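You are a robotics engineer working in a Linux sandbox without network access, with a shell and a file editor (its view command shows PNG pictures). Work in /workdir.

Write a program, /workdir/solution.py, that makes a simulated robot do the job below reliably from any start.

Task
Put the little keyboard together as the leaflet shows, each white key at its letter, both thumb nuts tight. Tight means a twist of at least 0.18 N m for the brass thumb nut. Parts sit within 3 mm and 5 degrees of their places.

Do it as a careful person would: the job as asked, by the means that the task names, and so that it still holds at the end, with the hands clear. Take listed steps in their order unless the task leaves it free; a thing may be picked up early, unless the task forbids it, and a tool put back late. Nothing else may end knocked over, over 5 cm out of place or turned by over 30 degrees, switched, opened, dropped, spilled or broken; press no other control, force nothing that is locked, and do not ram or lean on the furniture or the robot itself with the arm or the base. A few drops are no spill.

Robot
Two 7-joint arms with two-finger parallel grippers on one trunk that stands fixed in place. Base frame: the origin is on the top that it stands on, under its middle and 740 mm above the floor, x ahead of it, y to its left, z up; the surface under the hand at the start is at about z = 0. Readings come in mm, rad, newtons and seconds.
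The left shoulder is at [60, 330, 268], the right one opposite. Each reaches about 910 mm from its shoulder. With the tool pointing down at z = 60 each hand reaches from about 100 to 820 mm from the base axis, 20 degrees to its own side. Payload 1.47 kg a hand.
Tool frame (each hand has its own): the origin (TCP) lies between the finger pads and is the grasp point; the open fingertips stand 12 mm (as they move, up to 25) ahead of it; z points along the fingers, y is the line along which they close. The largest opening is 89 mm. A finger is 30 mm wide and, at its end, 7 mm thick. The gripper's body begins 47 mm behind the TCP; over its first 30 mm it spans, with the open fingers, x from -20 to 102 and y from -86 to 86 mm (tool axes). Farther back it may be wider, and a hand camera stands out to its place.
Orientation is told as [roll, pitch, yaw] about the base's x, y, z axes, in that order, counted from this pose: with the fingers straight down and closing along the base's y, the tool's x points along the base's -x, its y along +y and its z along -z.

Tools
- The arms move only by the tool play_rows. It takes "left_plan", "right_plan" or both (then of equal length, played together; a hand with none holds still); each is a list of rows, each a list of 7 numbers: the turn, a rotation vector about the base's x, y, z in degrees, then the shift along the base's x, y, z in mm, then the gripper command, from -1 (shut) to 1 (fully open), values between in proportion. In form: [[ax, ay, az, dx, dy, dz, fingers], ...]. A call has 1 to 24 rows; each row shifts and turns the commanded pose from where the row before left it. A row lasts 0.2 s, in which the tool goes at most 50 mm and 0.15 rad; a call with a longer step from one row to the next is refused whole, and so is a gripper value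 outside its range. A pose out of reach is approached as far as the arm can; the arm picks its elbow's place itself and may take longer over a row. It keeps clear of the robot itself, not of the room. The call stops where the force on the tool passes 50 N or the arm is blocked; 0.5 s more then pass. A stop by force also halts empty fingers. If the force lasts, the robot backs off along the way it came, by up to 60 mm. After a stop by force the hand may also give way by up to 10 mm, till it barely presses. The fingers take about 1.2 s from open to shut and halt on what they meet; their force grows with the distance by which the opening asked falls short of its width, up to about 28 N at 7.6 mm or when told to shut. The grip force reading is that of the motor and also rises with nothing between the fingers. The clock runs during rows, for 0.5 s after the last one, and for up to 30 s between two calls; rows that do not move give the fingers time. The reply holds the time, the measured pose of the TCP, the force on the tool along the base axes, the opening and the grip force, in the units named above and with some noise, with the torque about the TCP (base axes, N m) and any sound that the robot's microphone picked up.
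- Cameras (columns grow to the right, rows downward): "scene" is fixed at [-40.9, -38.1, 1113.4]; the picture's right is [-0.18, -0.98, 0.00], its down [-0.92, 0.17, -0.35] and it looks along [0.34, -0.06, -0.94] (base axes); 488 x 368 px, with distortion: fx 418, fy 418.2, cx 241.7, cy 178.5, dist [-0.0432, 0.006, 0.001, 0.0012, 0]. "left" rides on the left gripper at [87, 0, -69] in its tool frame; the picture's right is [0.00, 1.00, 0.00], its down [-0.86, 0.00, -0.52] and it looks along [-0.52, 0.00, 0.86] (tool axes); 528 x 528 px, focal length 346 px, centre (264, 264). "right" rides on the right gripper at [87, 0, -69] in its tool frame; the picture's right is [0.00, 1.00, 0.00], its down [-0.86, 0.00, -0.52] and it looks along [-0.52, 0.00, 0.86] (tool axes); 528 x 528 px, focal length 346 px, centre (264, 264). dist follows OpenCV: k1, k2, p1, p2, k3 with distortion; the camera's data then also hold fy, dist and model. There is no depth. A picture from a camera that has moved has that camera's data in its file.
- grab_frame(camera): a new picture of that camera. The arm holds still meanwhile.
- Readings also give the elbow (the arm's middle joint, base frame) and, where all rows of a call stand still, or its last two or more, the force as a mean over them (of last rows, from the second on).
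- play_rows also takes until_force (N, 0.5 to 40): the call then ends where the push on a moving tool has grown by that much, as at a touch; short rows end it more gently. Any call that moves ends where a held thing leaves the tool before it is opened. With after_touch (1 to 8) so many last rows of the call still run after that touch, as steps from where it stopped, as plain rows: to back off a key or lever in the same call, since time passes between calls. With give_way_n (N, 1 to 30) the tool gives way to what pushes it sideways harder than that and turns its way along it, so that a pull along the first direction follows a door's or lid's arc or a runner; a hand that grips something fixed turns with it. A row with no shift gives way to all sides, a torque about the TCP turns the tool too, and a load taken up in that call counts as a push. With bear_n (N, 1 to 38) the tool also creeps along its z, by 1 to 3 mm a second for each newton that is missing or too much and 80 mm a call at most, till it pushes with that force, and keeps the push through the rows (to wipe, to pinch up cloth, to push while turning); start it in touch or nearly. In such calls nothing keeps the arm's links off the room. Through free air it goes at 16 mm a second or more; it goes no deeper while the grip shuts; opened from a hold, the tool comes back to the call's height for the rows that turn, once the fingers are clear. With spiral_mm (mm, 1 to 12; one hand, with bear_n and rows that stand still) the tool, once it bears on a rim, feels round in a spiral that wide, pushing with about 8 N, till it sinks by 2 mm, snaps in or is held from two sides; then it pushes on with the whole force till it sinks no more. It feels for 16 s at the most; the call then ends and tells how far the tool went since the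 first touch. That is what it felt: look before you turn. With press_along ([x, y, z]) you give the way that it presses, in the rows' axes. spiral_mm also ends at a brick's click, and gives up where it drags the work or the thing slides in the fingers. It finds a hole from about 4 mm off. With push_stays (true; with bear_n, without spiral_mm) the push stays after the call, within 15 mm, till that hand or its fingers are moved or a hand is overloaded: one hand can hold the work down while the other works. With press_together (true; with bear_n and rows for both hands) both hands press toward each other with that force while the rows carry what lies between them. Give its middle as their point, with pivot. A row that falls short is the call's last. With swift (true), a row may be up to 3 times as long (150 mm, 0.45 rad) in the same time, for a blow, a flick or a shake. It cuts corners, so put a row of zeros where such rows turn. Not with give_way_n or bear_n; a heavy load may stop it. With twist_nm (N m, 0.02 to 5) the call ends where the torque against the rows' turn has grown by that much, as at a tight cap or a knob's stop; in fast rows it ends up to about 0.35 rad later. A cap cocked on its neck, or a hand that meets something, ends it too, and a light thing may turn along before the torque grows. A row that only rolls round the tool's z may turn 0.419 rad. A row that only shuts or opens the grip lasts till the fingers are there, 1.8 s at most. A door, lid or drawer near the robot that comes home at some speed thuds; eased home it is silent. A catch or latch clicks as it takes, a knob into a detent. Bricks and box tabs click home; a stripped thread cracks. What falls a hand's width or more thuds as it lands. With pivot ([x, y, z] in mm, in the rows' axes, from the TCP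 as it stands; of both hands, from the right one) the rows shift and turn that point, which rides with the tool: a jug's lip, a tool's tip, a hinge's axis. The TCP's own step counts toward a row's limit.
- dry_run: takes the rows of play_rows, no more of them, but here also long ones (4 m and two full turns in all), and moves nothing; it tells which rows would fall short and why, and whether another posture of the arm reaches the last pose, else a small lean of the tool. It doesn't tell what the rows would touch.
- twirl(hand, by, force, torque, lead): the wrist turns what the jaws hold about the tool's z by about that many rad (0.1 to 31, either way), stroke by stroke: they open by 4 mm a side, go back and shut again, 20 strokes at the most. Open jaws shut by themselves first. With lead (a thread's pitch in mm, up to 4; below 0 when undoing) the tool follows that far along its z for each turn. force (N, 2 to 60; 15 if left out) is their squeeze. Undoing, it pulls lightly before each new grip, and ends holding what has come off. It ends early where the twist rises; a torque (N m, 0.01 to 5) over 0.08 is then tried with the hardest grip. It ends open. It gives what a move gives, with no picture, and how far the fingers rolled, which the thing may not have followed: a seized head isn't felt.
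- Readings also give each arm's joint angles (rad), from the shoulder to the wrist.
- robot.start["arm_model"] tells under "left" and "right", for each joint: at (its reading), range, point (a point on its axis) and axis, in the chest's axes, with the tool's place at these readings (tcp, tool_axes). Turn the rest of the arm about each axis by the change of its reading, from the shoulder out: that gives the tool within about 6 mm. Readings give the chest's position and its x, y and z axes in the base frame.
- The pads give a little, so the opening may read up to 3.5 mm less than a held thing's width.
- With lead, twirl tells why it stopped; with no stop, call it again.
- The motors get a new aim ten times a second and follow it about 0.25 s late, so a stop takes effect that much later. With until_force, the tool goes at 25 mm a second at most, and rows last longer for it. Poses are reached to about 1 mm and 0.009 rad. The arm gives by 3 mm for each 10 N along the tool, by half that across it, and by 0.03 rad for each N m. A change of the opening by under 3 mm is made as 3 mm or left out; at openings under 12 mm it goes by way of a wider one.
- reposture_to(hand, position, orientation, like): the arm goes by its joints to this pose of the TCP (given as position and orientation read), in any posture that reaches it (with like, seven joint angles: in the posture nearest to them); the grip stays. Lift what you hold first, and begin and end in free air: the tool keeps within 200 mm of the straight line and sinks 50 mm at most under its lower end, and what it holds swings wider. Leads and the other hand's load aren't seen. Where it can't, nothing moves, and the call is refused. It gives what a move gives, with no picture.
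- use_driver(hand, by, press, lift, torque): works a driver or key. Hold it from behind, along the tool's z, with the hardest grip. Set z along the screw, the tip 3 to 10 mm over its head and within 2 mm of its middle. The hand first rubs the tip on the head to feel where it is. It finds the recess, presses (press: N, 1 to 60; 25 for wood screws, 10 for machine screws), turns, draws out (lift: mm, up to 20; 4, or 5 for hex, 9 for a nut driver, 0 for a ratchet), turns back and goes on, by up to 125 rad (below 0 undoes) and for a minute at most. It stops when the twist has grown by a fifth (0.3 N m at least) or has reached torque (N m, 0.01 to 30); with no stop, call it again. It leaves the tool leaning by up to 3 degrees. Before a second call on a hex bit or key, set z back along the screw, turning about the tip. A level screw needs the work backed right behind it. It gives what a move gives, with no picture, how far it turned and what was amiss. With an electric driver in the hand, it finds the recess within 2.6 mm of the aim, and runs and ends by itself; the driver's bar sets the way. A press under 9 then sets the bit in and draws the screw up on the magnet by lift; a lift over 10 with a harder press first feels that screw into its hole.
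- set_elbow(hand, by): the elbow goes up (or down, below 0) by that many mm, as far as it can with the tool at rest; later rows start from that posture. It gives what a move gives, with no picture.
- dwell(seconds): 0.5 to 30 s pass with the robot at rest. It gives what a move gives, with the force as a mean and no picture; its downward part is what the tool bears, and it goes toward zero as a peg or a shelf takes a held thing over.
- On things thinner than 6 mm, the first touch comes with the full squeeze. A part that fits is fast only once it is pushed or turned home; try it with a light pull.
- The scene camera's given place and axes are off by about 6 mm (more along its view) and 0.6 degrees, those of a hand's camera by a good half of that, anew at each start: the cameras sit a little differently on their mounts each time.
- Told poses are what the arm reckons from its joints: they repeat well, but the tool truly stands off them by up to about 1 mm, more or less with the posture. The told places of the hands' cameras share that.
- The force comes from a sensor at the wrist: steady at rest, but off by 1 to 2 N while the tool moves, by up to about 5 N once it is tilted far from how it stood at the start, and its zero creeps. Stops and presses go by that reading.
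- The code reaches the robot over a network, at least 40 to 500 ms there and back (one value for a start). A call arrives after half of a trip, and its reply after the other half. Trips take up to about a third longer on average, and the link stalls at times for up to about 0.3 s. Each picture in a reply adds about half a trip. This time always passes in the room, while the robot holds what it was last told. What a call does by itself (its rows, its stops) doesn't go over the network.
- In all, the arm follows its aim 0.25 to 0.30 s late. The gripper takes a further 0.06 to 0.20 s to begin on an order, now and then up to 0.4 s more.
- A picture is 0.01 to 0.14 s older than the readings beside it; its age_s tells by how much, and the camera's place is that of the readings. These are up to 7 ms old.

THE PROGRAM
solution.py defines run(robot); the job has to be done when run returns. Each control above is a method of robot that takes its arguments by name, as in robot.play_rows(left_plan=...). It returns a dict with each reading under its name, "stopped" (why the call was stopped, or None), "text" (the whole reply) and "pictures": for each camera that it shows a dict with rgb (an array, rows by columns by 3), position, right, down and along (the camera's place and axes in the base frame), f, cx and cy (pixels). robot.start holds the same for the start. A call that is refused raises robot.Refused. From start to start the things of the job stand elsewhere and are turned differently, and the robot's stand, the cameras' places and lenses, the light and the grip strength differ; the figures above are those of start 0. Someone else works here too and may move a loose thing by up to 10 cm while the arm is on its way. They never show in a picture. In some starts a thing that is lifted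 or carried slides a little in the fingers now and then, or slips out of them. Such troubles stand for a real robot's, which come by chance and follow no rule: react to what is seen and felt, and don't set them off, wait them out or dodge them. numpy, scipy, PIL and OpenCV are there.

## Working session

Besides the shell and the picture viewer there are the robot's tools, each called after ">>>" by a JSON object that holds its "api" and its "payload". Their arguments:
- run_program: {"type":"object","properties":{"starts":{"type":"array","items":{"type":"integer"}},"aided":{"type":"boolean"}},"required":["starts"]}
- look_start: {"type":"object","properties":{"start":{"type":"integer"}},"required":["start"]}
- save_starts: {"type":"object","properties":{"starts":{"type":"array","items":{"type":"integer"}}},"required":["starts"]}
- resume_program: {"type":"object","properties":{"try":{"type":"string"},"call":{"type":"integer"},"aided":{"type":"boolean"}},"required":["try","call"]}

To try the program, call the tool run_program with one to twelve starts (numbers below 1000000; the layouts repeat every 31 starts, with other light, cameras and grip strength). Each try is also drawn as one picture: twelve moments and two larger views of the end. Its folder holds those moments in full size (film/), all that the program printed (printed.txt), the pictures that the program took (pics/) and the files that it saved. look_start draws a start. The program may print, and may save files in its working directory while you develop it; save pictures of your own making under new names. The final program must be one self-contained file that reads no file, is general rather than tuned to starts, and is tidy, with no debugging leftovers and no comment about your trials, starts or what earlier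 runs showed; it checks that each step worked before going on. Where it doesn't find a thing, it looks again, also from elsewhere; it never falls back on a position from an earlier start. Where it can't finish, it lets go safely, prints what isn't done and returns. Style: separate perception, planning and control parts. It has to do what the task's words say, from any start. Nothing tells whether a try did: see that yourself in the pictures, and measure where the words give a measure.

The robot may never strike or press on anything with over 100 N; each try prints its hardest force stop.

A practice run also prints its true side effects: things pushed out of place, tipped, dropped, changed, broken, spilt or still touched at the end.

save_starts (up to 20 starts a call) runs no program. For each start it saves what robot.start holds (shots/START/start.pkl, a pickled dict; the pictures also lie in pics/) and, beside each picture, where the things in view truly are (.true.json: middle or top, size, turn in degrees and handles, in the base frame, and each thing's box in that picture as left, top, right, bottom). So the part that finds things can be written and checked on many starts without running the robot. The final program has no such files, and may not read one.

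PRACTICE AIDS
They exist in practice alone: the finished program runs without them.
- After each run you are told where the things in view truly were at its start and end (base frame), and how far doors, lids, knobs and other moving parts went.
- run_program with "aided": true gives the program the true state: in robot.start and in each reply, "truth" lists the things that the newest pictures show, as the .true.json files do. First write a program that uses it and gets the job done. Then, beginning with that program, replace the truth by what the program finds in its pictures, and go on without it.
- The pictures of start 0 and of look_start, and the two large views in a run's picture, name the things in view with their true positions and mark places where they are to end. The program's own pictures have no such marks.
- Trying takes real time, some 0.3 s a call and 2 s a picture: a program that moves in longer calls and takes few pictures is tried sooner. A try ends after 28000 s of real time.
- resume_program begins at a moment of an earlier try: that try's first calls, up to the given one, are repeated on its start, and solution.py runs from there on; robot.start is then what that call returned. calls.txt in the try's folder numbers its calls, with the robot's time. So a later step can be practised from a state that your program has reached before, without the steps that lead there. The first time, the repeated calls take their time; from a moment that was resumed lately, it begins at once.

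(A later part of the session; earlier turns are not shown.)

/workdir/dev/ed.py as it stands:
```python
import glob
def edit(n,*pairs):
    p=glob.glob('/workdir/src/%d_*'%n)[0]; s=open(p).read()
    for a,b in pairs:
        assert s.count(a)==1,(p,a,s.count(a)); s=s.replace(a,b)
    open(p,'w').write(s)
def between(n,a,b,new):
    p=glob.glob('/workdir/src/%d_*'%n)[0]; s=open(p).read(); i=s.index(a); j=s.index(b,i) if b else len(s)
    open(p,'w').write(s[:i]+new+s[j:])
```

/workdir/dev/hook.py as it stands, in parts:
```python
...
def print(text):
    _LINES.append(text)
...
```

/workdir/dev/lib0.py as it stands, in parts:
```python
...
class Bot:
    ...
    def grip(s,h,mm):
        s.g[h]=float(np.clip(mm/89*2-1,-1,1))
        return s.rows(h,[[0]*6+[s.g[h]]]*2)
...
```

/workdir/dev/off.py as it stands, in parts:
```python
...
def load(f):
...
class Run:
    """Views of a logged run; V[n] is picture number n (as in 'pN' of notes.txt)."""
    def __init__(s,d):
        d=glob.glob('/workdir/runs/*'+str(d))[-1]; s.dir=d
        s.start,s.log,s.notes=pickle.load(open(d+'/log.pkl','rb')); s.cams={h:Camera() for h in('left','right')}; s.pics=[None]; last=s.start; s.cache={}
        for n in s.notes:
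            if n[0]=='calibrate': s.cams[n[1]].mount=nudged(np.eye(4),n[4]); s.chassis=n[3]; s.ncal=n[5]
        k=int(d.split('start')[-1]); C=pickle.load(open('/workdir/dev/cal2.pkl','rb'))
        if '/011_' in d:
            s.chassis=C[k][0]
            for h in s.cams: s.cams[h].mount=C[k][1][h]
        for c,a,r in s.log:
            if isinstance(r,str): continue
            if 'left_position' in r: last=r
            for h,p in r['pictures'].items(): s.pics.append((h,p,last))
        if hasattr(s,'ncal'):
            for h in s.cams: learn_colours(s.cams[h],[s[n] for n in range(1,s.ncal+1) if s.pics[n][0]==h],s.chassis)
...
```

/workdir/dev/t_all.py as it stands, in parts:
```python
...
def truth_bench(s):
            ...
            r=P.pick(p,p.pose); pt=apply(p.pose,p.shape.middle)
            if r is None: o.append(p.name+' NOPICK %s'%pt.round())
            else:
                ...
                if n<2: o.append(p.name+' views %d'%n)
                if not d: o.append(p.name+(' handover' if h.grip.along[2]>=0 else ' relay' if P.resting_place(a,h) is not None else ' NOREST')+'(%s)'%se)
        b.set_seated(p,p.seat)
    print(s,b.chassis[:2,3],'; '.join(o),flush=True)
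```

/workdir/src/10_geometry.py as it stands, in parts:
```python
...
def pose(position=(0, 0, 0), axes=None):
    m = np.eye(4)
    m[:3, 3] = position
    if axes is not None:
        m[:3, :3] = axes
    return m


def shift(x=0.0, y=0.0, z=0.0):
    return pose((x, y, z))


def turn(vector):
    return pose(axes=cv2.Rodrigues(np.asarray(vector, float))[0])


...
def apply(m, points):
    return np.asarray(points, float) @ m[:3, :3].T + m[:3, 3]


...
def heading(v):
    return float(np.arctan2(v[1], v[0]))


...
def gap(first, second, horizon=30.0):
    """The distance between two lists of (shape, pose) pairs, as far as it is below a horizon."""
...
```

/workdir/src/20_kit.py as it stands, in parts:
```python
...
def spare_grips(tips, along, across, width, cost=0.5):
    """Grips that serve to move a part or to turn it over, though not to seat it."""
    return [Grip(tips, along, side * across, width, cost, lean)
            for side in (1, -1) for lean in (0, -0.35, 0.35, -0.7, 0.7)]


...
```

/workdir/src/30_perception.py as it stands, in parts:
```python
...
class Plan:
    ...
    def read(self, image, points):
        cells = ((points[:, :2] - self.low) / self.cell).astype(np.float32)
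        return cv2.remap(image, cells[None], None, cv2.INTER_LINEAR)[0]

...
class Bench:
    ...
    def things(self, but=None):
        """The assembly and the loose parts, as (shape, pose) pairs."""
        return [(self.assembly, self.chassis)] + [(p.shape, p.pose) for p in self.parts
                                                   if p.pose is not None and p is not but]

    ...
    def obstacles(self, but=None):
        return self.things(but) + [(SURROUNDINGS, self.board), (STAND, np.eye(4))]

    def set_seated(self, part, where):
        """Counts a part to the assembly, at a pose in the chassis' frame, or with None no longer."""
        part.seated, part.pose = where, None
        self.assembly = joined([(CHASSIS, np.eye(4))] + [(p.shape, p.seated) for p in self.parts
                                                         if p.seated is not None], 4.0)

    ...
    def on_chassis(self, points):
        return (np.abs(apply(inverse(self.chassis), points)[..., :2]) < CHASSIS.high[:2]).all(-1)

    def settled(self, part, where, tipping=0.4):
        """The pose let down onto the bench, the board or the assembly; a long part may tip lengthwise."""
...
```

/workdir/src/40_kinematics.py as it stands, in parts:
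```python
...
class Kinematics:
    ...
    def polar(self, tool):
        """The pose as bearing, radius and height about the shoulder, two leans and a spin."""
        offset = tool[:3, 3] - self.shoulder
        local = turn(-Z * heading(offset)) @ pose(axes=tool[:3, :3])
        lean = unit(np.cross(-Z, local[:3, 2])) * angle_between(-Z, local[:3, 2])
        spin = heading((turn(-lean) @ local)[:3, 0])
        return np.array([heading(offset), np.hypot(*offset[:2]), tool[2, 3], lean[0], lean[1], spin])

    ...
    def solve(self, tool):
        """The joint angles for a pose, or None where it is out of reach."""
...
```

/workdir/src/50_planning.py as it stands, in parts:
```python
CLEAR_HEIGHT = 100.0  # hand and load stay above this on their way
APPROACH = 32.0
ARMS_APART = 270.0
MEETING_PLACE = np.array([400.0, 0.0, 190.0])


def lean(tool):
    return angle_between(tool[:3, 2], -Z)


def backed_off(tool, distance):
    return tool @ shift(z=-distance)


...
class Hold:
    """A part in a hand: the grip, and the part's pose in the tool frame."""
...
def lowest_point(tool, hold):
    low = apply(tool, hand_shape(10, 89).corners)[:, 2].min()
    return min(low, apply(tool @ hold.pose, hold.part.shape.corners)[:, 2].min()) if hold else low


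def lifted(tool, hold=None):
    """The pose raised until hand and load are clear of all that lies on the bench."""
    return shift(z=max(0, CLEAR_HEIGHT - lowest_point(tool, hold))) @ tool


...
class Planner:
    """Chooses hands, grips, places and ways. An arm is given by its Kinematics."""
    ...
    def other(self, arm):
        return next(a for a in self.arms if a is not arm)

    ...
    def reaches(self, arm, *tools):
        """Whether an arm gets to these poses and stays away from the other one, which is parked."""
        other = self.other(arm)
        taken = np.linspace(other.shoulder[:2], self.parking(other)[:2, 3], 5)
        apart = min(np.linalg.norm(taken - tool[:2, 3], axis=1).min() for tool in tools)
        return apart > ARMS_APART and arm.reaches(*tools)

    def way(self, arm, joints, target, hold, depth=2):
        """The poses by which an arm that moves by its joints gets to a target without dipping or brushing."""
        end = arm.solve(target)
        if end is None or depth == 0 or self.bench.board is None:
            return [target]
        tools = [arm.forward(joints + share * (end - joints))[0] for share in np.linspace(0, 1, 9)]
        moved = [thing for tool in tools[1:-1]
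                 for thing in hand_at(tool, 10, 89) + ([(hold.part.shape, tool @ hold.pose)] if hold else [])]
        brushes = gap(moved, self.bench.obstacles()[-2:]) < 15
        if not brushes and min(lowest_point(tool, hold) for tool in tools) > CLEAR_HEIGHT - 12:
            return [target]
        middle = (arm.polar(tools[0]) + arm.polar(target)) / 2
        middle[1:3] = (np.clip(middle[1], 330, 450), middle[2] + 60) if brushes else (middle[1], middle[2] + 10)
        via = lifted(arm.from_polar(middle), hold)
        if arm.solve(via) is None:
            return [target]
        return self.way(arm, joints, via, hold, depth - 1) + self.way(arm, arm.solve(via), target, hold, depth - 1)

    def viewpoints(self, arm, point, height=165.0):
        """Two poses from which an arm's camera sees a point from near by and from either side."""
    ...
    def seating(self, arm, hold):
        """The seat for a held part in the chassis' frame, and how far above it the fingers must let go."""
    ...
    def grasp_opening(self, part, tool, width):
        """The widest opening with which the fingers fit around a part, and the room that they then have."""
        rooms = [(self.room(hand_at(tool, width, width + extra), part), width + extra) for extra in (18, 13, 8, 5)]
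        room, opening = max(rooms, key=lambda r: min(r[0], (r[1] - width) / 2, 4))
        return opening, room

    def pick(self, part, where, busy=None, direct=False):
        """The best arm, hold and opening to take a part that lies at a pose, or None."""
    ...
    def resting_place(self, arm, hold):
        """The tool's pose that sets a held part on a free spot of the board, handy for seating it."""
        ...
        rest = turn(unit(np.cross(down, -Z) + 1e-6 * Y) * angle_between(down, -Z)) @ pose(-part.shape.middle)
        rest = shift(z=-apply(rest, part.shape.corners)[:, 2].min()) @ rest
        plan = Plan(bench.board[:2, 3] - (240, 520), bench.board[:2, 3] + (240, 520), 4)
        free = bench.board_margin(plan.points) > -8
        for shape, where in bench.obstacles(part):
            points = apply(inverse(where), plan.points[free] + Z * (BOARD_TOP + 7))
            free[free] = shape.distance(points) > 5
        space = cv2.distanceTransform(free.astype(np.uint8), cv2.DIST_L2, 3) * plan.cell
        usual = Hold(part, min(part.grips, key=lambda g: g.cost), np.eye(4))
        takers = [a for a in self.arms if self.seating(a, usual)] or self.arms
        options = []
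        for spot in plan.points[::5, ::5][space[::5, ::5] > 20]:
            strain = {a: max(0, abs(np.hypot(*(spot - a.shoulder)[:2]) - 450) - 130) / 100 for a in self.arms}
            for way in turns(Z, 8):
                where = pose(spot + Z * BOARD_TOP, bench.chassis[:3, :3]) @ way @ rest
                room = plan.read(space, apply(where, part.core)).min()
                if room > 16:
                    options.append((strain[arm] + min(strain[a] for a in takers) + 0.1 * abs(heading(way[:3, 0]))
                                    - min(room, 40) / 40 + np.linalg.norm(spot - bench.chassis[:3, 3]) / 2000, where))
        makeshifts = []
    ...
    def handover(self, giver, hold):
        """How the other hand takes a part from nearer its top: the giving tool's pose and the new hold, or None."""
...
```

```bash
cd /workdir; cat > /tmp/t.py <<'E'
import glob,pickle,numpy as np
rows=[]
for d in sorted(glob.glob('runs/01[345]_*')):
    st,log,N=pickle.load(open(d+'/log.pkl','rb')); q=st
    for i,(c,a,r) in enumerate(log):
        if c=='reposture_to':
            j=np.array(q[a['hand']+'_joint angles']); l=np.array(a['like'])
            got=None if isinstance(r,str) else np.array(r[a['hand']+'_joint angles'])
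            rows.append((abs(j[6]-l[6]),d[-10:],i+1,j.round(1).tolist(),l.round(2).tolist(),'REFUSED' if got is None else 'ok' if np.abs(got-l).max()<.3 else 'OTHER %s'%got.round(1),np.round(a['position']).tolist()))
        if not isinstance(r,str) and 'left_position' in r: q=r
print(len(rows),'swings >3.2:',sum(r[0]>3.2 for r in rows))
for r in sorted(rows,key=lambda r:-r[0])[:12]: print(round(r[0],2),*r[1:])
print()
for r in rows:
    if r[5]!='ok' or (abs(r[4][6])>2.3 and abs(r[4][4])>.5): print(round(r[0],2),*r[1:])
E
python3 /tmp/t.py | cut -c1-190
```

```text
5038 swings >3.2: 31
5.69 _start1027 427 [1.0, -0.5, -0.1, 2.7, 1.2, 0.3, -2.8] [-0.29, -0.28, 0.0, 2.61, -0.0, 0.81, 2.85] ok [393.0, 430.0, 139.0]
5.41 _start1027 608 [0.5, -0.1, -0.0, 2.3, 0.9, 1.0, -2.8] [0.41, 0.02, 0.0, 2.22, 0.91, 1.11, 2.64] REFUSED [407.0, -16.0, 208.0]
5.41 _start1035 597 [0.5, -0.1, -0.1, 2.3, 0.9, 1.0, -2.8] [0.41, 0.02, 0.0, 2.22, 0.91, 1.11, 2.64] REFUSED [407.0, -16.0, 208.0]
5.35 _start1027 417 [0.5, 0.4, 0.0, 1.8, -0.0, 0.9, -2.6] [0.4, 0.1, 0.0, 2.12, 0.86, 1.22, 2.76] ok [409.0, -15.0, 207.0]
4.99 _start1041 492 [-0.7, -0.3, 0.0, 2.6, 0.0, 0.9, 2.3] [0.57, -0.01, 0.0, 2.3, 0.0, 0.85, -2.64] ok [426.0, 96.0, 145.0]
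4.85 3_start204 189 [1.1, 0.3, -0.0, 1.9, 0.0, 0.9, 2.7] [0.94, 0.75, 0.0, 1.23, 0.0, 1.15, -2.12] ok [447.0, 204.0, 131.0]
4.85 _start1041 189 [1.1, 0.3, -0.0, 1.9, 0.0, 0.9, 2.7] [0.95, 0.75, 0.0, 1.24, -0.0, 1.15, -2.12] ok [446.0, 205.0, 130.0]
4.83 _start1041 235 [1.1, 0.3, -0.0, 1.9, 0.0, 0.9, 2.7] [0.96, 0.87, 0.0, 1.05, 0.0, 1.23, -2.11] ok [448.0, 231.0, 130.0]
4.58 _start1017 390 [0.2, -0.0, 0.1, 2.2, 0.8, 1.3, 2.8] [1.01, -0.29, 0.0, 2.68, -0.51, 0.61, -1.81] ok [292.0, 31.0, 143.0]
4.4 3_start207 233 [0.0, -0.3, -0.0, 2.6, 0.2, 0.4, -1.9] [0.52, -0.18, 0.0, 2.47, 1.12, 0.75, 2.48] ok [400.0, 18.0, 208.0]
4.33 _start1046 140 [0.4, -0.5, 0.0, 2.7, 0.5, 0.7, -1.8] [0.52, -0.18, 0.0, 2.47, 1.12, 0.75, 2.49] REFUSED [400.0, 18.0, 208.0]
3.95 _start1041 121 [-0.9, -0.4, -0.0, 2.7, -0.0, 0.8, 1.2] [0.44, -0.02, 0.0, 2.36, 0.0, 0.81, -2.78] ok [443.0, 151.0, 135.0]

0.26 3_start187 159 [0.2, 0.0, -0.3, 2.2, 0.0, 0.9, 0.1] [-0.36, 0.02, 0.0, 2.21, -0.0, 0.91, -0.13] OTHER [ 0.   0.  -0.4  2.2  0.   0.9 -0.1] [483.0, 491.0, 165.0]
0.27 3_start190 169 [0.2, 0.0, -0.3, 2.2, 0.0, 0.9, 0.1] [-0.36, 0.02, 0.0, 2.21, -0.0, 0.91, -0.13] OTHER [ 0.   0.  -0.4  2.2  0.   0.9 -0.1] [483.0, 490.0, 165.0]
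2.73 3_start190 458 [-0.9, -0.8, -0.0, 2.5, -0.0, 1.4, 0.0] [0.25, -0.22, 0.0, 2.47, 1.16, 1.07, 2.75] ok [405.0, 69.0, 238.0]
0.1 3_start190 555 [0.1, 0.1, 0.1, 2.2, 0.0, 0.8, 0.0] [1.19, -0.02, 0.0, 2.25, -0.0, 0.91, 0.14] OTHER [ 0.6 -0.   0.6  2.3  0.   0.9  0.1] [222.0, -80.0, 165.0]
0.27 3_start195 207 [0.3, 0.0, -0.2, 2.2, 0.0, 0.9, 0.1] [-0.22, 0.0, 0.0, 2.23, -0.0, 0.91, -0.13] OTHER [ 0.1  0.  -0.3  2.2  0.   0.9 -0.1] [496.0, 429.0, 165.0]
0.79 3_start198 248 [-0.5, -0.1, -0.1, 2.4, -0.0, 0.8, 1.4] [0.66, 0.02, 0.0, 2.28, -0.0, 0.85, 0.66] OTHER [ 0.2  0.   0.5  2.3 -0.   0.8  0.7] [410.0, -61.0, 144.0]
0.28 3_start201 179 [0.3, -0.0, -0.2, 2.2, -0.0, 0.9, 0.1] [-0.14, -0.02, 0.0, 2.25, 0.0, 0.91, -0.14] OTHER [ 0.2 -0.  -0.3  2.3 -0.   0.9 -0.1] [496.0, 393.0, 165.0]
0.26 3_start204 159 [0.1, 0.0, -0.2, 2.2, 0.0, 0.9, 0.1] [-0.36, 0.02, 0.0, 2.21, -0.0, 0.91, -0.13] OTHER [-0.1  0.  -0.3  2.2  0.   0.9 -0.1] [483.0, 490.0, 165.0]
0.61 3_start207 49 [-0.4, 0.2, 0.0, 2.1, -0.0, 0.8, -0.3] [0.31, -0.03, 0.0, 2.38, -0.0, 0.79, 0.31] OTHER [ 0.  -0.   0.3  2.4  0.   0.8  0.3] [458.0, 202.0, 131.0]
0.27 3_start207 173 [0.2, 0.0, -0.3, 2.2, 0.0, 0.9, 0.1] [-0.36, 0.01, 0.0, 2.22, -0.0, 0.91, -0.13] OTHER [ 0.   0.  -0.4  2.2  0.   0.9 -0.1] [480.0, 488.0, 165.0]
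4.4 3_start207 233 [0.0, -0.3, -0.0, 2.6, 0.2, 0.4, -1.9] [0.52, -0.18, 0.0, 2.47, 1.12, 0.75, 2.48] ok [400.0, 18.0, 208.0]
2.95 3_start209 228 [0.1, -0.2, 0.0, 2.5, -0.1, 0.9, 0.2] [0.66, -0.27, 0.0, 2.58, 1.28, 0.46, -2.76] ok [395.0, 17.0, 208.0]
2.76 3_start209 231 [-0.9, -0.8, -0.0, 2.5, -0.0, 1.4, 0.0] [0.26, -0.09, 0.0, 2.17, 0.77, 1.39, 2.78] ok [391.0, -76.0, 262.0]
2.48 3_start211 308 [0.4, 0.1, 0.0, 2.3, 0.0, 0.8, -2.6] [-0.41, 0.01, 0.0, 2.22, -0.0, 0.91, -0.13] OTHER [ 0.   0.  -0.4  2.2  0.   0.9 -0.1] [473.0, -512.0, 165.0]
0.27 3_start211 310 [0.0, 0.0, -0.4, 2.2, 0.0, 0.9, -0.1] [-0.15, 0.01, 0.0, 2.22, -0.0, 0.91, 0.13] OTHER [ 0.2  0.  -0.3  2.2  0.   0.9  0.1] [506.0, -397.0, 165.0]
2.38 3_start211 332 [0.5, 0.1, 0.1, 2.2, -0.0, 0.8, -2.5] [-0.22, -0.04, 0.0, 2.28, -0.0, 0.9, -0.14] OTHER [ 0.1 -0.  -0.3  2.3 -0.   0.9 -0.1] [484.0, -424.0, 165.0]
0.84 3_start214 169 [-0.3, 0.1, 0.0, 2.2, 0.0, 0.8, -0.4] [0.48, 0.02, 0.0, 2.32, -0.0, 0.8, 0.47] OTHER [ 0.1  0.   0.4  2.3 -0.   0.8  0.5] [447.0, 129.0, 131.0]
0.27 _start1000 39 [0.2, -0.0, -0.2, 2.2, -0.0, 0.9, 0.1] [-0.27, -0.01, 0.0, 2.24, -0.0, 0.91, -0.13] OTHER [ 0.1 -0.  -0.4  2.2 -0.   0.9 -0.1] [488.0, 449.0, 165.0]
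2.5 _start1000 97 [0.3, 0.0, 0.1, 2.2, -0.1, 1.0, -0.3] [0.66, -0.27, 0.0, 2.58, 1.28, 0.46, -2.76] ok [395.0, 17.0, 208.0]
2.75 _start1000 100 [-0.5, -0.8, -0.0, 2.5, -0.0, 1.4, 0.0] [0.24, -0.08, 0.0, 2.18, 0.77, 1.39, 2.75] ok [393.0, -84.0, 254.0]
0.28 _start1000 310 [0.3, -0.0, -0.2, 2.3, -0.0, 0.9, 0.1] [-0.14, -0.02, 0.0, 2.25, -0.0, 0.91, -0.14] OTHER [ 0.2 -0.  -0.3  2.3 -0.   0.9 -0.1] [496.0, 393.0, 165.0]
0.26 _start1008 39 [0.2, 0.0, -0.3, 2.2, 0.0, 0.9, 0.1] [-0.38, 0.02, 0.0, 2.21, -0.0, 0.91, -0.13] OTHER [ 0.   0.  -0.4  2.2  0.   0.9 -0.1] [482.0, 497.0, 165.0]
0.28 _start1008 201 [0.3, -0.0, -0.2, 2.2, -0.0, 0.9, 0.1] [-0.26, -0.01, 0.0, 2.24, -0.0, 0.91, -0.14] OTHER [ 0.1 -0.  -0.4  2.2 -0.   0.9 -0.1] [489.0, 442.0, 165.0]
1.88 _start1012 181 [0.6, 0.1, -0.1, 2.3, 0.0, 0.8, 0.8] [0.41, 0.02, 0.0, 2.22, 0.91, 1.11, 2.64] ok [407.0, 16.0, 208.0]
2.79 _start1012 191 [0.5, -0.1, 0.0, 2.5, 1.3, 0.5, -0.2] [0.41, 0.02, 0.0, 2.22, 0.91, 1.11, 2.64] ok [407.0, -16.0, 208.0]
3.95 _start1014 143 [-0.6, -0.1, 0.0, 2.5, 0.0, 0.8, -1.3] [0.41, 0.02, 0.0, 2.22, 0.91, 1.11, 2.64] ok [407.0, 16.0, 208.0]
2.76 _start1014 153 [0.5, -0.2, 0.0, 2.5, 1.2, 0.5, -0.1] [0.41, 0.02, 0.0, 2.22, 0.91, 1.11, 2.64] ok [407.0, -16.0, 208.0]
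2.2 _start1017 380 [-0.1, 0.1, 0.0, 2.2, 0.0, 0.8, -0.6] [0.66, -0.27, 0.0, 2.58, 1.29, 0.46, -2.76] ok [395.0, -17.0, 207.0]
2.79 _start1017 383 [-0.2, -0.8, -0.0, 2.5, -0.0, 1.4, 0.0] [0.26, -0.06, 0.0, 2.15, 0.78, 1.39, 2.79] ok [398.0, 72.0, 262.0]
0.83 _start1017 459 [-0.6, -0.1, -0.1, 2.4, -0.0, 0.9, -0.7] [0.08, 0.01, 0.0, 2.24, -0.0, 0.89, 0.17] OTHER [-0.2  0.   0.3  2.2 -0.   0.9  0.2] [507.0, -292.0, 159.0]
2.76 _start1019 149 [-0.1, -0.4, 0.0, 2.7, -0.0, 0.8, -0.1] [0.41, 0.02, 0.0, 2.22, 0.91, 1.11, 2.64] ok [407.0, 16.0, 208.0]
2.77 _start1019 159 [0.5, -0.2, 0.0, 2.5, 1.2, 0.5, -0.1] [0.41, 0.02, 0.0, 2.22, 0.91, 1.11, 2.64] ok [407.0, -16.0, 208.0]
2.79 4_start995 139 [0.5, -0.2, -0.0, 2.6, 0.0, 0.8, 0.0] [0.66, -0.27, 0.0, 2.58, 1.28, 0.46, -2.76] ok [395.0, 17.0, 208.0]
2.74 4_start995 142 [-0.9, -0.8, -0.0, 2.5, -0.0, 1.4, 0.0] [0.24, -0.07, 0.0, 2.17, 0.77, 1.39, 2.76] ok [395.0, -83.0, 255.0]
2.43 4_start995 286 [0.2, 0.1, -0.0, 2.2, -0.0, 0.8, 0.2] [0.41, 0.02, 0.0, 2.22, 0.92, 1.11, 2.64] ok [407.0, 16.0, 208.0]
2.82 4_start995 296 [0.5, -0.1, 0.0, 2.5, 1.3, 0.5, -0.2] [0.41, 0.02, 0.0, 2.22, 0.91, 1.11, 2.64] ok [407.0, -16.0, 208.0]
0.26 _start1024 175 [0.2, 0.0, -0.3, 2.2, 0.0, 0.9, 0.1] [-0.36, 0.01, 0.0, 2.22, 0.0, 0.91, -0.13] OTHER [ 0.   0.  -0.4  2.2  0.   0.9 -0.1] [482.0, 489.0, 165.0]
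2.73 _start1024 453 [-0.2, -0.8, -0.0, 2.5, -0.0, 1.4, 0.0] [0.24, -0.23, 0.0, 2.48, 1.17, 1.08, 2.73] ok [404.0, -71.0, 237.0]
0.26 _start1027 173 [0.1, 0.0, -0.2, 2.2, 0.0, 0.9, 0.1] [-0.36, 0.02, 0.0, 2.21, 0.0, 0.91, -0.13] OTHER [-0.   0.  -0.3  2.2  0.   0.9 -0.1] [482.0, 491.0, 165.0]
2.77 _start1027 263 [0.8, 0.1, 0.2, 2.3, -0.0, 0.8, 2.6] [0.92, 0.05, 0.0, 2.18, -0.0, 0.92, -0.13] OTHER [ 0.6  0.   0.3  2.2 -0.   0.9 -0.1] [339.0, 37.0, 165.0]
5.35 _start1027 417 [0.5, 0.4, 0.0, 1.8, -0.0, 0.9, -2.6] [0.4, 0.1, 0.0, 2.12, 0.86, 1.22, 2.76] ok [409.0, -15.0, 207.0]
2.66 _start1027 420 [-0.9, -0.8, -0.0, 2.5, -0.0, 1.4, 0.0] [0.79, -0.68, 0.0, 2.8, 0.94, 0.46, -2.64] ok [315.0, 27.0, 262.0]
2.76 _start1027 540 [-0.9, -0.8, -0.0, 2.5, -0.0, 1.4, 0.0] [0.32, 0.01, 0.0, 2.08, 0.78, 1.29, 2.78] ok [425.0, 48.0, 254.0]
0.82 _start1027 607 [0.6, -0.2, -0.0, 2.5, 1.0, 0.8, -2.0] [0.46, -0.11, 0.0, 2.33, 0.94, 0.99, -2.78] ok [392.0, -15.0, 221.0]
5.41 _start1027 608 [0.5, -0.1, -0.0, 2.3, 0.9, 1.0, -2.8] [0.41, 0.02, 0.0, 2.22, 0.91, 1.11, 2.64] REFUSED [407.0, -16.0, 208.0]
3.05 _start1027 630 [1.1, 0.4, 0.0, 1.8, -0.0, 1.0, -0.4] [0.41, 0.02, 0.0, 2.22, 0.91, 1.11, 2.64] ok [407.0, -16.0, 208.0]
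0.28 _start1031 39 [0.2, -0.0, -0.2, 2.2, -0.0, 0.9, 0.1] [-0.27, -0.01, 0.0, 2.24, 0.0, 0.91, -0.14] OTHER [ 0.1 -0.  -0.4  2.2 -0.   0.9 -0.1] [488.0, 447.0, 165.0]
2.83 _start1031 67 [-0.1, 0.1, -0.0, 2.2, 0.0, 0.8, -0.2] [0.41, 0.02, 0.0, 2.22, 0.91, 1.11, 2.64] ok [407.0, 16.0, 208.0]
2.77 _start1031 77 [0.5, -0.2, 0.0, 2.5, 1.2, 0.5, -0.1] [0.41, 0.02, 0.0, 2.22, 0.91, 1.11, 2.64] ok [407.0, -16.0, 208.0]
0.27 _start1031 249 [0.3, -0.0, -0.2, 2.3, -0.0, 0.9, 0.1] [-0.14, -0.02, 0.0, 2.26, 0.0, 0.91, -0.14] OTHER [ 0.2 -0.  -0.3  2.3 -0.   0.9 -0.1] [496.0, 392.0, 165.0]
2.13 _start1035 157 [0.2, -0.2, 0.0, 2.5, 0.0, 1.0, 0.5] [0.41, 0.02, 0.0, 2.22, 0.91, 1.11, 2.64] ok [407.0, 16.0, 208.0]
2.73 _start1035 167 [0.6, -0.2, 0.0, 2.5, 1.3, 0.4, -0.1] [0.41, 0.02, 0.0, 2.22, 0.91, 1.11, 2.64] ok [407.0, -16.0, 208.0]
0.79 _start1035 320 [-0.5, -0.1, -0.1, 2.4, 0.0, 0.8, 1.4] [0.65, 0.02, 0.0, 2.28, 0.0, 0.85, 0.66] OTHER [ 0.1  0.   0.5  2.3 -0.   0.9  0.7] [409.0, -62.0, 144.0]
2.55 _start1035 527 [-0.3, -0.8, -0.0, 2.5, -0.0, 1.4, 0.0] [0.15, -0.14, 0.0, 2.52, 1.31, 1.2, 2.55] ok [404.0, 79.0, 222.0]
0.82 _start1035 596 [0.5, -0.2, -0.0, 2.5, 1.0, 0.8, -2.0] [0.46, -0.11, 0.0, 2.33, 0.94, 0.99, -2.78] ok [392.0, -15.0, 221.0]
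5.41 _start1035 597 [0.5, -0.1, -0.1, 2.3, 0.9, 1.0, -2.8] [0.41, 0.02, 0.0, 2.22, 0.91, 1.11, 2.64] REFUSED [407.0, -16.0, 208.0]
3.21 _start1035 619 [1.0, -0.3, 0.0, 2.6, 0.0, 0.8, -0.6] [0.41, 0.02, 0.0, 2.22, 0.91, 1.11, 2.64] ok [407.0, -16.0, 208.0]
2.99 _start1037 236 [0.8, 0.4, 0.0, 1.8, 0.0, 1.0, 0.2] [0.66, -0.27, 0.0, 2.58, 1.28, 0.46, -2.76] ok [395.0, -17.0, 208.0]
2.78 _start1037 239 [-0.2, -0.8, -0.0, 2.5, -0.0, 1.4, 0.0] [0.26, -0.08, 0.0, 2.16, 0.77, 1.4, 2.78] ok [392.0, 76.0, 262.0]
0.59 _start1037 326 [0.4, 0.0, 0.1, 2.3, 0.0, 0.8, 0.5] [-0.41, 0.01, 0.0, 2.22, 0.0, 0.91, -0.13] OTHER [-0.1  0.  -0.3  2.2  0.   0.9 -0.1] [472.0, -511.0, 165.0]
2.73 _start1037 414 [-0.2, -0.8, -0.0, 2.5, -0.0, 1.4, 0.0] [0.29, 0.02, 0.0, 2.09, 0.82, 1.32, 2.74] ok [427.0, 53.0, 251.0]
2.74 _start1037 467 [-0.2, -0.8, -0.0, 2.5, -0.0, 1.4, 0.0] [0.29, 0.02, 0.0, 2.09, 0.81, 1.32, 2.74] ok [426.0, 53.0, 253.0]
0.26 _start1041 159 [0.1, 0.0, -0.2, 2.2, 0.0, 0.9, 0.1] [-0.36, 0.02, 0.0, 2.21, 0.0, 0.91, -0.13] OTHER [-0.   0.  -0.3  2.2  0.   0.9 -0.1] [483.0, 490.0, 165.0]
1.87 _start1041 463 [0.6, -0.0, -0.0, 2.3, -0.3, 1.0, -0.8] [0.76, -0.28, 0.0, 2.61, 1.12, 0.3, -2.67] ok [394.0, -15.0, 208.0]
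2.41 _start1044 167 [-0.2, -0.4, 0.0, 2.7, -0.0, 0.9, -0.3] [0.66, -0.27, 0.0, 2.58, 1.28, 0.46, -2.76] ok [395.0, 17.0, 208.0]
2.77 _start1044 170 [-0.2, -0.8, -0.0, 2.5, -0.0, 1.4, 0.0] [0.26, -0.09, 0.0, 2.18, 0.77, 1.39, 2.78] ok [391.0, -77.0, 261.0]
2.91 _start1044 277 [-0.5, -0.2, -0.1, 2.6, -0.9, 0.6, 0.1] [0.66, -0.27, 0.0, 2.58, 1.28, 0.46, -2.76] ok [395.0, 17.0, 208.0]
2.75 _start1044 280 [-0.2, -0.8, -0.0, 2.5, -0.0, 1.4, 0.0] [0.25, -0.08, 0.0, 2.17, 0.77, 1.39, 2.75] ok [393.0, -81.0, 258.0]
2.73 _start1044 547 [-0.2, -0.8, -0.0, 2.5, -0.0, 1.4, 0.0] [0.3, 0.02, 0.0, 2.09, 0.81, 1.31, 2.73] ok [426.0, -50.0, 251.0]
4.33 _start1046 140 [0.4, -0.5, 0.0, 2.7, 0.5, 0.7, -1.8] [0.52, -0.18, 0.0, 2.47, 1.12, 0.75, 2.49] REFUSED [400.0, 18.0, 208.0]
3.09 _start1046 162 [0.3, -0.2, 0.0, 2.6, 0.0, 0.8, 0.3] [0.66, -0.27, 0.0, 2.58, 1.28, 0.46, -2.76] ok [395.0, 17.0, 208.0]
2.74 _start1046 165 [-0.9, -0.8, -0.0, 2.5, -0.0, 1.4, 0.0] [0.25, -0.08, 0.0, 2.17, 0.77, 1.39, 2.76] ok [393.0, -80.0, 258.0]
2.92 _start1046 290 [0.0, -0.2, 0.0, 2.5, -0.1, 0.9, 0.2] [0.66, -0.27, 0.0, 2.58, 1.28, 0.46, -2.76] ok [395.0, 17.0, 208.0]
2.76 _start1046 293 [-0.9, -0.8, -0.0, 2.5, -0.0, 1.4, 0.0] [0.26, -0.08, 0.0, 2.17, 0.78, 1.39, 2.78] ok [392.0, -75.0, 263.0]
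0.31 _start1046 367 [0.2, -0.1, 0.0, 2.5, -0.0, 0.8, 0.2] [-0.47, -0.01, 0.0, 2.24, 0.0, 0.91, -0.14] OTHER [-0.2 -0.  -0.3  2.2 -0.   0.9 -0.1] [454.0, -532.0, 165.0]
```

```bash
cd /workdir; cat > /tmp/e.py <<'E'
import sys; sys.path.insert(0,'/workdir/dev')
from ed import *
edit(50,("""        usual = Hold(part, min(part.grips, key=lambda g: g.cost), np.eye(4))
        takers = [a for a in self.arms if self.seating(a, usual)] or self.arms
""","""        takers = [a for a in self.arms
                  if any(self.seating(a, Hold(part, grip, np.eye(4))) for grip in part.grips)] or self.arms
"""),
('''without dipping or brushing."""''','''with no dip, brush or wide swing."""'''),
("""        if not brushes and min(lowest_point(tool, hold) for tool in tools) > CLEAR_HEIGHT - 12:
            return [target]
        middle = (arm.polar(tools[0]) + arm.polar(target)) / 2
        middle[1:3] = (np.clip(middle[1], 330, 450), middle[2] + 60) if brushes else (middle[1], middle[2] + 10)
""","""        dips = min(lowest_point(tool, hold) for tool in tools) < CLEAR_HEIGHT - 12
        if not (brushes or dips or np.abs(end - joints).max() > WIDEST_SWING):
            return [target]
        middle = arm.polar(tools[len(tools) // 2])
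        radius, height = (arm.polar(tools[0]) + arm.polar(target))[1:3] / 2
        middle[1:3] = (np.clip(radius, 330, 450), height + 60) if brushes else (radius, height + 10)
"""),
("""ARMS_APART = 270.0
""","""ARMS_APART = 270.0
WIDEST_SWING = 3.1  # of a joint, in one move
"""))
E
python3 /tmp/e.py
python3 - <<'E'
s=open('/workdir/dev/t_all.py').read()
s=s.replace("""                if not d: o.append(p.name+(' handover' if h.grip.along[2]>=0 else ' relay' if P.resting_place(a,h) is not None else ' NOREST')+'(%s)'%se)
""","""                steps='LR'[K.index(a)]
                for _ in range(5):
                    if P.seating(a,h): break
                    ho=h.grip.along[2]>=0 and P.handover(a,h)
                    if ho: a,h=P.other(a),ho[1]; steps+='h'+'LR'[K.index(a)]; continue
                    T=P.resting_place(a,h)
                    if T is None: steps+=' NOREST'; break
                    p.pose=T@h.pose; r=P.pick(p,p.pose,a)
                    if r is None: steps+=' NOPICK2'; break
                    a,h,_=r; steps+='_'+'LR'[K.index(a)]
                else: steps+=' ENDLESS'
                if len(steps)>1: o.append(p.name.replace('white key ','').replace(' key ','').replace(' wheel','')+' '+steps)
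""")
open('/workdir/dev/t_all.py','w').write(s)
E
(timeout 570 python3 dev/t_all.py $(seq 0 15) > /tmp/tb1.txt 2>&1 &) ; timeout 560 python3 dev/t_all.py $(seq 16 30) > /tmp/tb2.txt 2>&1; sleep 15; cat /tmp/tb1.txt /tmp/tb2.txt | cut -c1-200
```

```text
0 [ 445. -150.] C' L_R
1 [445. 150.] pitch LhR_L
2 [445. 150.] C' L_L; black4 R_R; pitch R_L
3 [ 445. -150.] C' L_R
4 [445. 150.] black3 RhL_L; black5 R_R; pitch R_L; modulation RhL
5 [ 445. -250.] F L_R; B L_R; C' L_R; black key 3 NOPICK [ 612. -559.    6.]
6 [445. 150.] C L_R; pitch R_L
7 [445. 150.] A L_L; pitch R_L
8 [445.  50.] 
9 [480. -35.] black3 R_R; black4 R_R
10 [445. 200.] F L_R; black5 R_R; pitch R_L; modulation R_L
11 [445. 200.] black5 R_R; pitch R_L; modulation R_L
12 [ 395. -100.] modulation RhL
13 [445. 150.] pitch R_L
14 [ 445. -150.] C' L_R; pitch RhL
15 [445.  50.] C L_R; B L_L
16 [445. 100.] black4 R_R; hinge cover views 1
17 [445. -50.] F L_R
18 [443. 134.] A L_R; B L_R; C' L_R
19 [445. 150.] C' L_L; pitch R_L
20 [ 445. -150.] C' L_R
21 [445. 150.] C' LhR_R; pitch R_L
22 [445. 150.] pitch R_L
23 [ 445. -150.] C' LhR_R; black2 R_R; black3 R_R
24 [ 445. -150.] F L_R; C' L_R
25 [ 480. -157.] 
26 [445. 150.] C' L_L; pitch R_L
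27 [445. -50.] 
28 [445. 200.] pitch R_L; modulation R_L
29 [445. 200.] pitch R_L
30 [ 445. -250.] F L_R; B L_R
```

```bash
cd /workdir; cat > /tmp/t.py <<'E'
exec(open('dev/off.py').read())
for s in ('start1027','start1046','start1035','start1041'):
    R=Run(s); b,P=R.bench(20); K=dict(zip(('left','right'),P.arms)); q=R.start; out=[]
    for i,(c,a,r) in enumerate(R.log):
        if c=='reposture_to':
            j=np.array(q[a['hand']+'_joint angles']); k=K[a['hand']]
            if np.abs(j-a['like']).max()>3.1:
                T=pose(a['position'],Rotation.from_euler('xyz',a['orientation']).as_matrix()@np.diag([-1,1,-1.]))
                W=P.way(k,j,T,None); J=[j]+[k.solve(w) for w in W]
                out.append([round(float(x[6]),1) for x in J])
        if not isinstance(r,str) and 'left_position' in r: q=r
    print(s,out)
E
python3 /tmp/t.py
cat > dev/t_mc.py <<'E'
__name__='x'; exec(open('dev/t_all.py').read())
rng=np.random.default_rng(int(sys.argv[1])); n=0
for s in map(int,sys.argv[2:]):
    b,K=truth_bench(s); P=Planner(b,K); o=[]
    for p in b.parts:
        if p.pose is not None:
            for _ in range(30):
                m=apply(p.pose,p.shape.middle); ang=rng.uniform(0,7); d=rng.uniform(30,100)*np.array([np.cos(ang),np.sin(ang),0])
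                w=b.settled(p,pose(m+d)@turn(Z*rng.uniform(-.5,.5))@pose(-m)@p.pose)
                if gap([(p.shape,w)],b.things(p))>4 and gap([(p.shape,shift(z=3)@w)],b.obstacles(p))>0 and not b.on_chassis(apply(w,p.shape.points)).any(): p.pose=w; break
            pt=apply(p.pose,p.shape.middle); r=P.pick(p,p.pose); n+=1
            if r is None: o.append(p.name+' NOPICK %s'%pt.round())
            else:
                a,h,_=r; steps='LR'[K.index(a)]
                if not P.viewpoints(a,pt): steps+=' NOVIEW'
                for _ in range(5):
                    if P.seating(a,h): break
                    ho=h.grip.along[2]>=0 and P.handover(a,h)
                    if ho: a,h=P.other(a),ho[1]; steps+='h'+'LR'[K.index(a)]; continue
                    T=P.resting_place(a,h)
                    if T is None: steps+=' NOREST'; break
                    p.pose=T@h.pose; r=P.pick(p,p.pose,a)
                    if r is None: steps+=' NOPICK2'; break
                    a,h,_=r; steps+='_'+'LR'[K.index(a)]
                else: steps+=' ENDLESS'
                if len(steps)>5: o.append(p.name+' '+steps+' %s'%pt.round())
        b.set_seated(p,p.seat)
    print(s,n,'; '.join(o),flush=True)
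E
(timeout 540 python3 dev/t_mc.py 1 $(seq 0 15) 9 9 5 > /tmp/tb1.txt 2>&1 &) ; timeout 530 python3 dev/t_mc.py 2 $(seq 16 30) 18 18 25 25 > /tmp/tb2.txt 2>&1; sleep 12; cat /tmp/tb1.txt /tmp/tb2.txt | awk 'NF>2' | cut -c1-200; tail -qn1 /tmp/tb1.txt /tmp/tb2.txt
```

```text
start1027 [[-2.6, 0.1, 2.8], [-2.8, 0.0, 2.8], [-2.8, -0.0, 2.6]]
start1046 [[-1.8, 0.3, 2.5], [2.7, 1.1, -0.6], [-2.6, -0.8, 1.0]]
start1035 [[-2.5, -0.8, 1.0], [-2.8, -0.0, 2.6], [-0.6, 1.1, 2.6]]
start1041 [[1.2, -0.8, -2.8], [2.7, 0.3, -2.1], [2.7, 0.3, -2.1], [2.3, -0.1, -2.6]]
26 165 white key E NOPICK [589. 409.  20.]
30 225 black key 1 NOPICK [ 586. -444.   26.]
5 285 
25 285 
```

```bash
cd /workdir; sed -e "s|            if r is None: o.append(p.name+' NOPICK %s'%pt.round())|            if r is None: o.append(p.name+' NOPICK %s'%pt.round()); pickle.dump((s,p.name,[(q.pose,q.seated) for q in b.parts]),open('/tmp/np_%d_%d.pkl'%(s,n),'wb'))|" -i dev/t_mc.py; timeout 400 python3 dev/t_mc.py 2 $(seq 16 30) | awk 'NF>2'; cat > dev/t_np.py <<'E'
__name__='x'; exec(open('dev/t_all.py').read())
for f in sys.argv[1:]:
    s,name,st=pickle.load(open(f,'rb')); b,K=truth_bench(s); P=Planner(b,K)
    for q,(w,se) in zip(b.parts,st):
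        q.pose=w
        if se is not None: b.set_seated(q,se)
    p=[q for q in b.parts if q.name==name][0]; print(f,name,apply(p.pose,p.shape.middle).round(),np.degrees(heading(p.pose[:3,0])).round(),P.pick(p,p.pose) is not None)
    for g in p.grips:
        tool=p.pose@g.tool
        if lean(tool)<1:
            o,room=P.grasp_opening(p,tool,g.width)
            if room>-12:
                h=Hold(p,g,np.eye(4)); before=backed_off(tool,APPROACH)
                print('  ',g.tool[:3,3].round(),g.width,round(lean(tool),2),[(P.reaches(a,tool),P.reaches(a,tool,before,lifted(before),lifted(tool,h)),round(a.polar(tool)[5],2)) for a in K if a.polar(tool)[1]<800],o,round(room,1))
E
python3 dev/t_np.py /tmp/np_*.pkl | sed 's/np.float64//g' | head -60
```

```text
26 165 white key E NOPICK [589. 409.  20.]
30 225 black key 1 NOPICK [ 586. -444.   26.]
/tmp/np_26_153.pkl white key E [589. 409.  20.] -86.0 False
   [  0. -76.  31.] 13.1 0.14 [(True, True, (-0.06))] 31.1 -10.3
   [  0. -76.  35.] 13.1 0.14 [(True, True, (-0.06))] 31.1 -10.3
   [  0. -68.  31.] 13.1 0.14 [(True, True, (-0.06))] 31.1 -10.3
   [  0. -68.  35.] 13.1 0.14 [(True, True, (-0.06))] 31.1 -10.3
   [  0. -56.  31.] 13.1 0.14 [(True, True, (-0.06))] 31.1 -10.3
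   [  0. -56.  35.] 13.1 0.14 [(True, True, (-0.06))] 31.1 -10.3
   [  0. -40.  31.] 13.1 0.14 [(True, True, (-0.06))] 31.1 -10.3
   [  0. -40.  35.] 13.1 0.14 [(True, True, (-0.06))] 31.1 -10.3
   [  0. -68.  32.] 13.1 0.14 [(True, True, (-0.06))] 31.1 -10.3
   [  0. -77.  35.] 13.1 0.21 [(True, True, (-0.06))] 31.1 -8.8
   [  0. -84.  34.] 13.1 0.56 [(False, False, (-0.07))] 18.1 2.9
   [  0. -68.  32.] 13.1 0.14 [(False, False, (3.08))] 21.1 0.2
   [  0. -77.  35.] 13.1 0.21 [(False, False, (3.08))] 18.1 3.4
   [  0. -84.  34.] 13.1 0.56 [(False, False, (3.08))] 31.1 -0.9
   [  0. -40.  32.] 13.1 0.14 [(True, True, (-0.06))] 31.1 -10.3
   [  0. -49.  35.] 13.1 0.21 [(True, True, (-0.06))] 31.1 -9.5
   [  0. -56.  34.] 13.1 0.56 [(False, False, (-0.06))] 18.1 1.1
   [  0. -40.  32.] 13.1 0.14 [(False, False, (3.08))] 18.1 -4.2
   [  0. -49.  35.] 13.1 0.21 [(False, False, (3.08))] 18.1 -2.0
   [  0. -56.  34.] 13.1 0.56 [(False, False, (3.08))] 21.1 -1.0
   [  -5. -122.   32.] 22.5 0.14 [(True, True, (-0.08))] 27.5 -3.1
   [  -5. -113.   35.] 22.5 0.49 [(True, True, (-0.08))] 40.5 -6.7
   [  -5. -131.   35.] 22.5 0.21 [(False, False, (-0.08))] 27.5 -0.9
   [  -5. -138.   34.] 22.5 0.56 [(False, False, (-0.08))] 27.5 -0.9
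   [  -5. -122.   32.] 22.5 0.14 [(False, False, (3.06))] 27.5 -3.1
   [  -5. -131.   35.] 22.5 0.21 [(False, False, (3.06))] 27.5 -0.9
   [  -5. -113.   35.] 22.5 0.49 [(False, False, (3.06))] 27.5 -3.2
   [  -5. -138.   34.] 22.5 0.56 [(False, False, (3.06))] 27.5 -0.9
   [  0. -16.  29.] 12.0 0.56 [(False, False, (-0.06))] 30.0 -9.5
   [  0. -16.  29.] 12.0 0.56 [(False, False, (3.08))] 17.0 -7.0
/tmp/np_30_219.pkl black key 1 [ 586. -444.   26.] -108.0 False
   [  0. -76.  45.] 11.4 0.0 [(True, True, (-0.11))] 29.4 -3.8
   [  0. -66.  45.] 11.4 0.0 [(True, True, (-0.1))] 29.4 -4.8
   [  0. -56.  45.] 11.4 0.0 [(True, True, (-0.1))] 29.4 -4.8
   [  0. -46.  45.] 11.4 0.0 [(True, True, (-0.1))] 29.4 -4.8
   [  0. -36.  45.] 11.4 0.0 [(True, True, (-0.1))] 29.4 -4.8
   [  0. -78.  40.] 11.4 0.0 [(True, True, (-0.11))] 29.4 -4.3
   [  0. -69.  43.] 11.4 0.35 [(True, True, (-0.1))] 29.4 -9.3
   [  0. -87.  43.] 11.4 0.35 [(False, False, (-0.11))] 29.4 -1.7
   [  0. -94.  42.] 11.4 0.7 [(False, False, (-0.11))] 29.4 -5.7
   [  0. -78.  40.] 11.4 0.0 [(False, False, (3.04))] 29.4 4.7
   [  0. -87.  43.] 11.4 0.35 [(False, False, (3.03))] 29.4 -1.7
   [  0. -69.  43.] 11.4 0.35 [(False, False, (3.04))] 29.4 5.6
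   [  0. -56.  40.] 11.4 0.0 [(True, True, (-0.1))] 29.4 -5.1
   [  0. -47.  43.] 11.4 0.35 [(True, True, (-0.1))] 29.4 -8.2
   [  0. -65.  43.] 11.4 0.35 [(False, False, (-0.1))] 29.4 13.1
   [  0. -72.  42.] 11.4 0.7 [(False, False, (-0.1))] 29.4 5.4
   [  0. -56.  40.] 11.4 0.0 [(False, False, (3.04))] 29.4 15.0
   [  0. -65.  43.] 11.4 0.35 [(False, False, (3.04))] 29.4 9.2
   [  0. -47.  43.] 11.4 0.35 [(False, False, (3.04))] 29.4 1.0
   [  0. -72.  42.] 11.4 0.7 [(False, False, (3.04))] 29.4 -8.9
   [  0. -36.  40.] 11.4 0.0 [(True, True, (-0.1))] 29.4 -5.1
   [  0. -27.  43.] 11.4 0.35 [(True, True, (-0.1))] 29.4 -7.8
   [  0. -45.  43.] 11.4 0.35 [(False, False, (-0.1))] 29.4 3.5
   [  0. -52.  42.] 11.4 0.7 [(False, False, (-0.1))] 29.4 10.2
   [  0. -36.  40.] 11.4 0.0 [(False, False, (3.04))] 29.4 10.8
   [  0. -45.  43.] 11.4 0.35 [(False, False, (3.04))] 29.4 3.1
   [  0. -27.  43.] 11.4 0.35 [(False, False, (3.05))] 29.4 -7.8
   [  0. -52.  42.] 11.4 0.7 [(False, False, (3.04))] 29.4 -6.9
```

```bash
cd /workdir; cat > /tmp/e.py <<'E'
import sys; sys.path.insert(0,'/workdir/dev')
from ed import *
edit(20,("for lean in (0, -0.35, 0.35, -0.7, 0.7)]","for lean in (0, -0.18, 0.18, -0.35, 0.35, -0.7, 0.7)]"))
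E
python3 /tmp/e.py; python3 dev/t_np.py /tmp/np_*.pkl | grep pkl; cp /tmp/tb1.txt /tmp/mc1.txt
(timeout 570 python3 dev/t_all.py $(seq 0 15) > /tmp/tb1.txt 2>&1 &) ; timeout 540 python3 dev/t_all.py $(seq 16 30) > /tmp/tb2.txt 2>&1; sleep 20; cat /tmp/tb1.txt /tmp/tb2.txt | sed 's/\[.*\.\] //' | tr '\n' '|'
```

```text
/tmp/np_26_153.pkl white key E [589. 409.  20.] -86.0 False
/tmp/np_30_219.pkl black key 1 [ 586. -444.   26.] -108.0 True
0 C' L_R|1 pitch LhR_L|2 C' L_L; black4 R_R; pitch R_L|3 C' L_R|4 black3 RhL_L; black5 R_R; pitch R_L; modulation RhL|5 F L_R; B L_R; C' L_R; black key 3 NOPICK [ 612. -559.    6.]|6 C L_R; pitch R_L|7 A L_L; pitch R_L|8 |9 black3 R_R; black4 R_R|10 F L_R; black5 R_R; pitch R_L; modulation R_L|11 black5 R_R; pitch R_L; modulation R_L|12 modulation RhL|13 pitch R_L|14 C' L_R; pitch RhL|15 C L_R; B L_L|16 black4 R_R; hinge cover views 1|17 F L_R|18 A L_R; B L_R; C' L_R|19 C' L_L; pitch R_L|20 C' L_R|21 C' LhR_R; pitch R_L|22 pitch R_L|23 C' LhR_R; black2 R_R; black3 R_R|24 F L_R; C' L_R|25 |26 C' L_L; pitch R_L|27 |28 pitch R_L; modulation R_L|29 pitch R_L|30 F L_R; B L_R|
```

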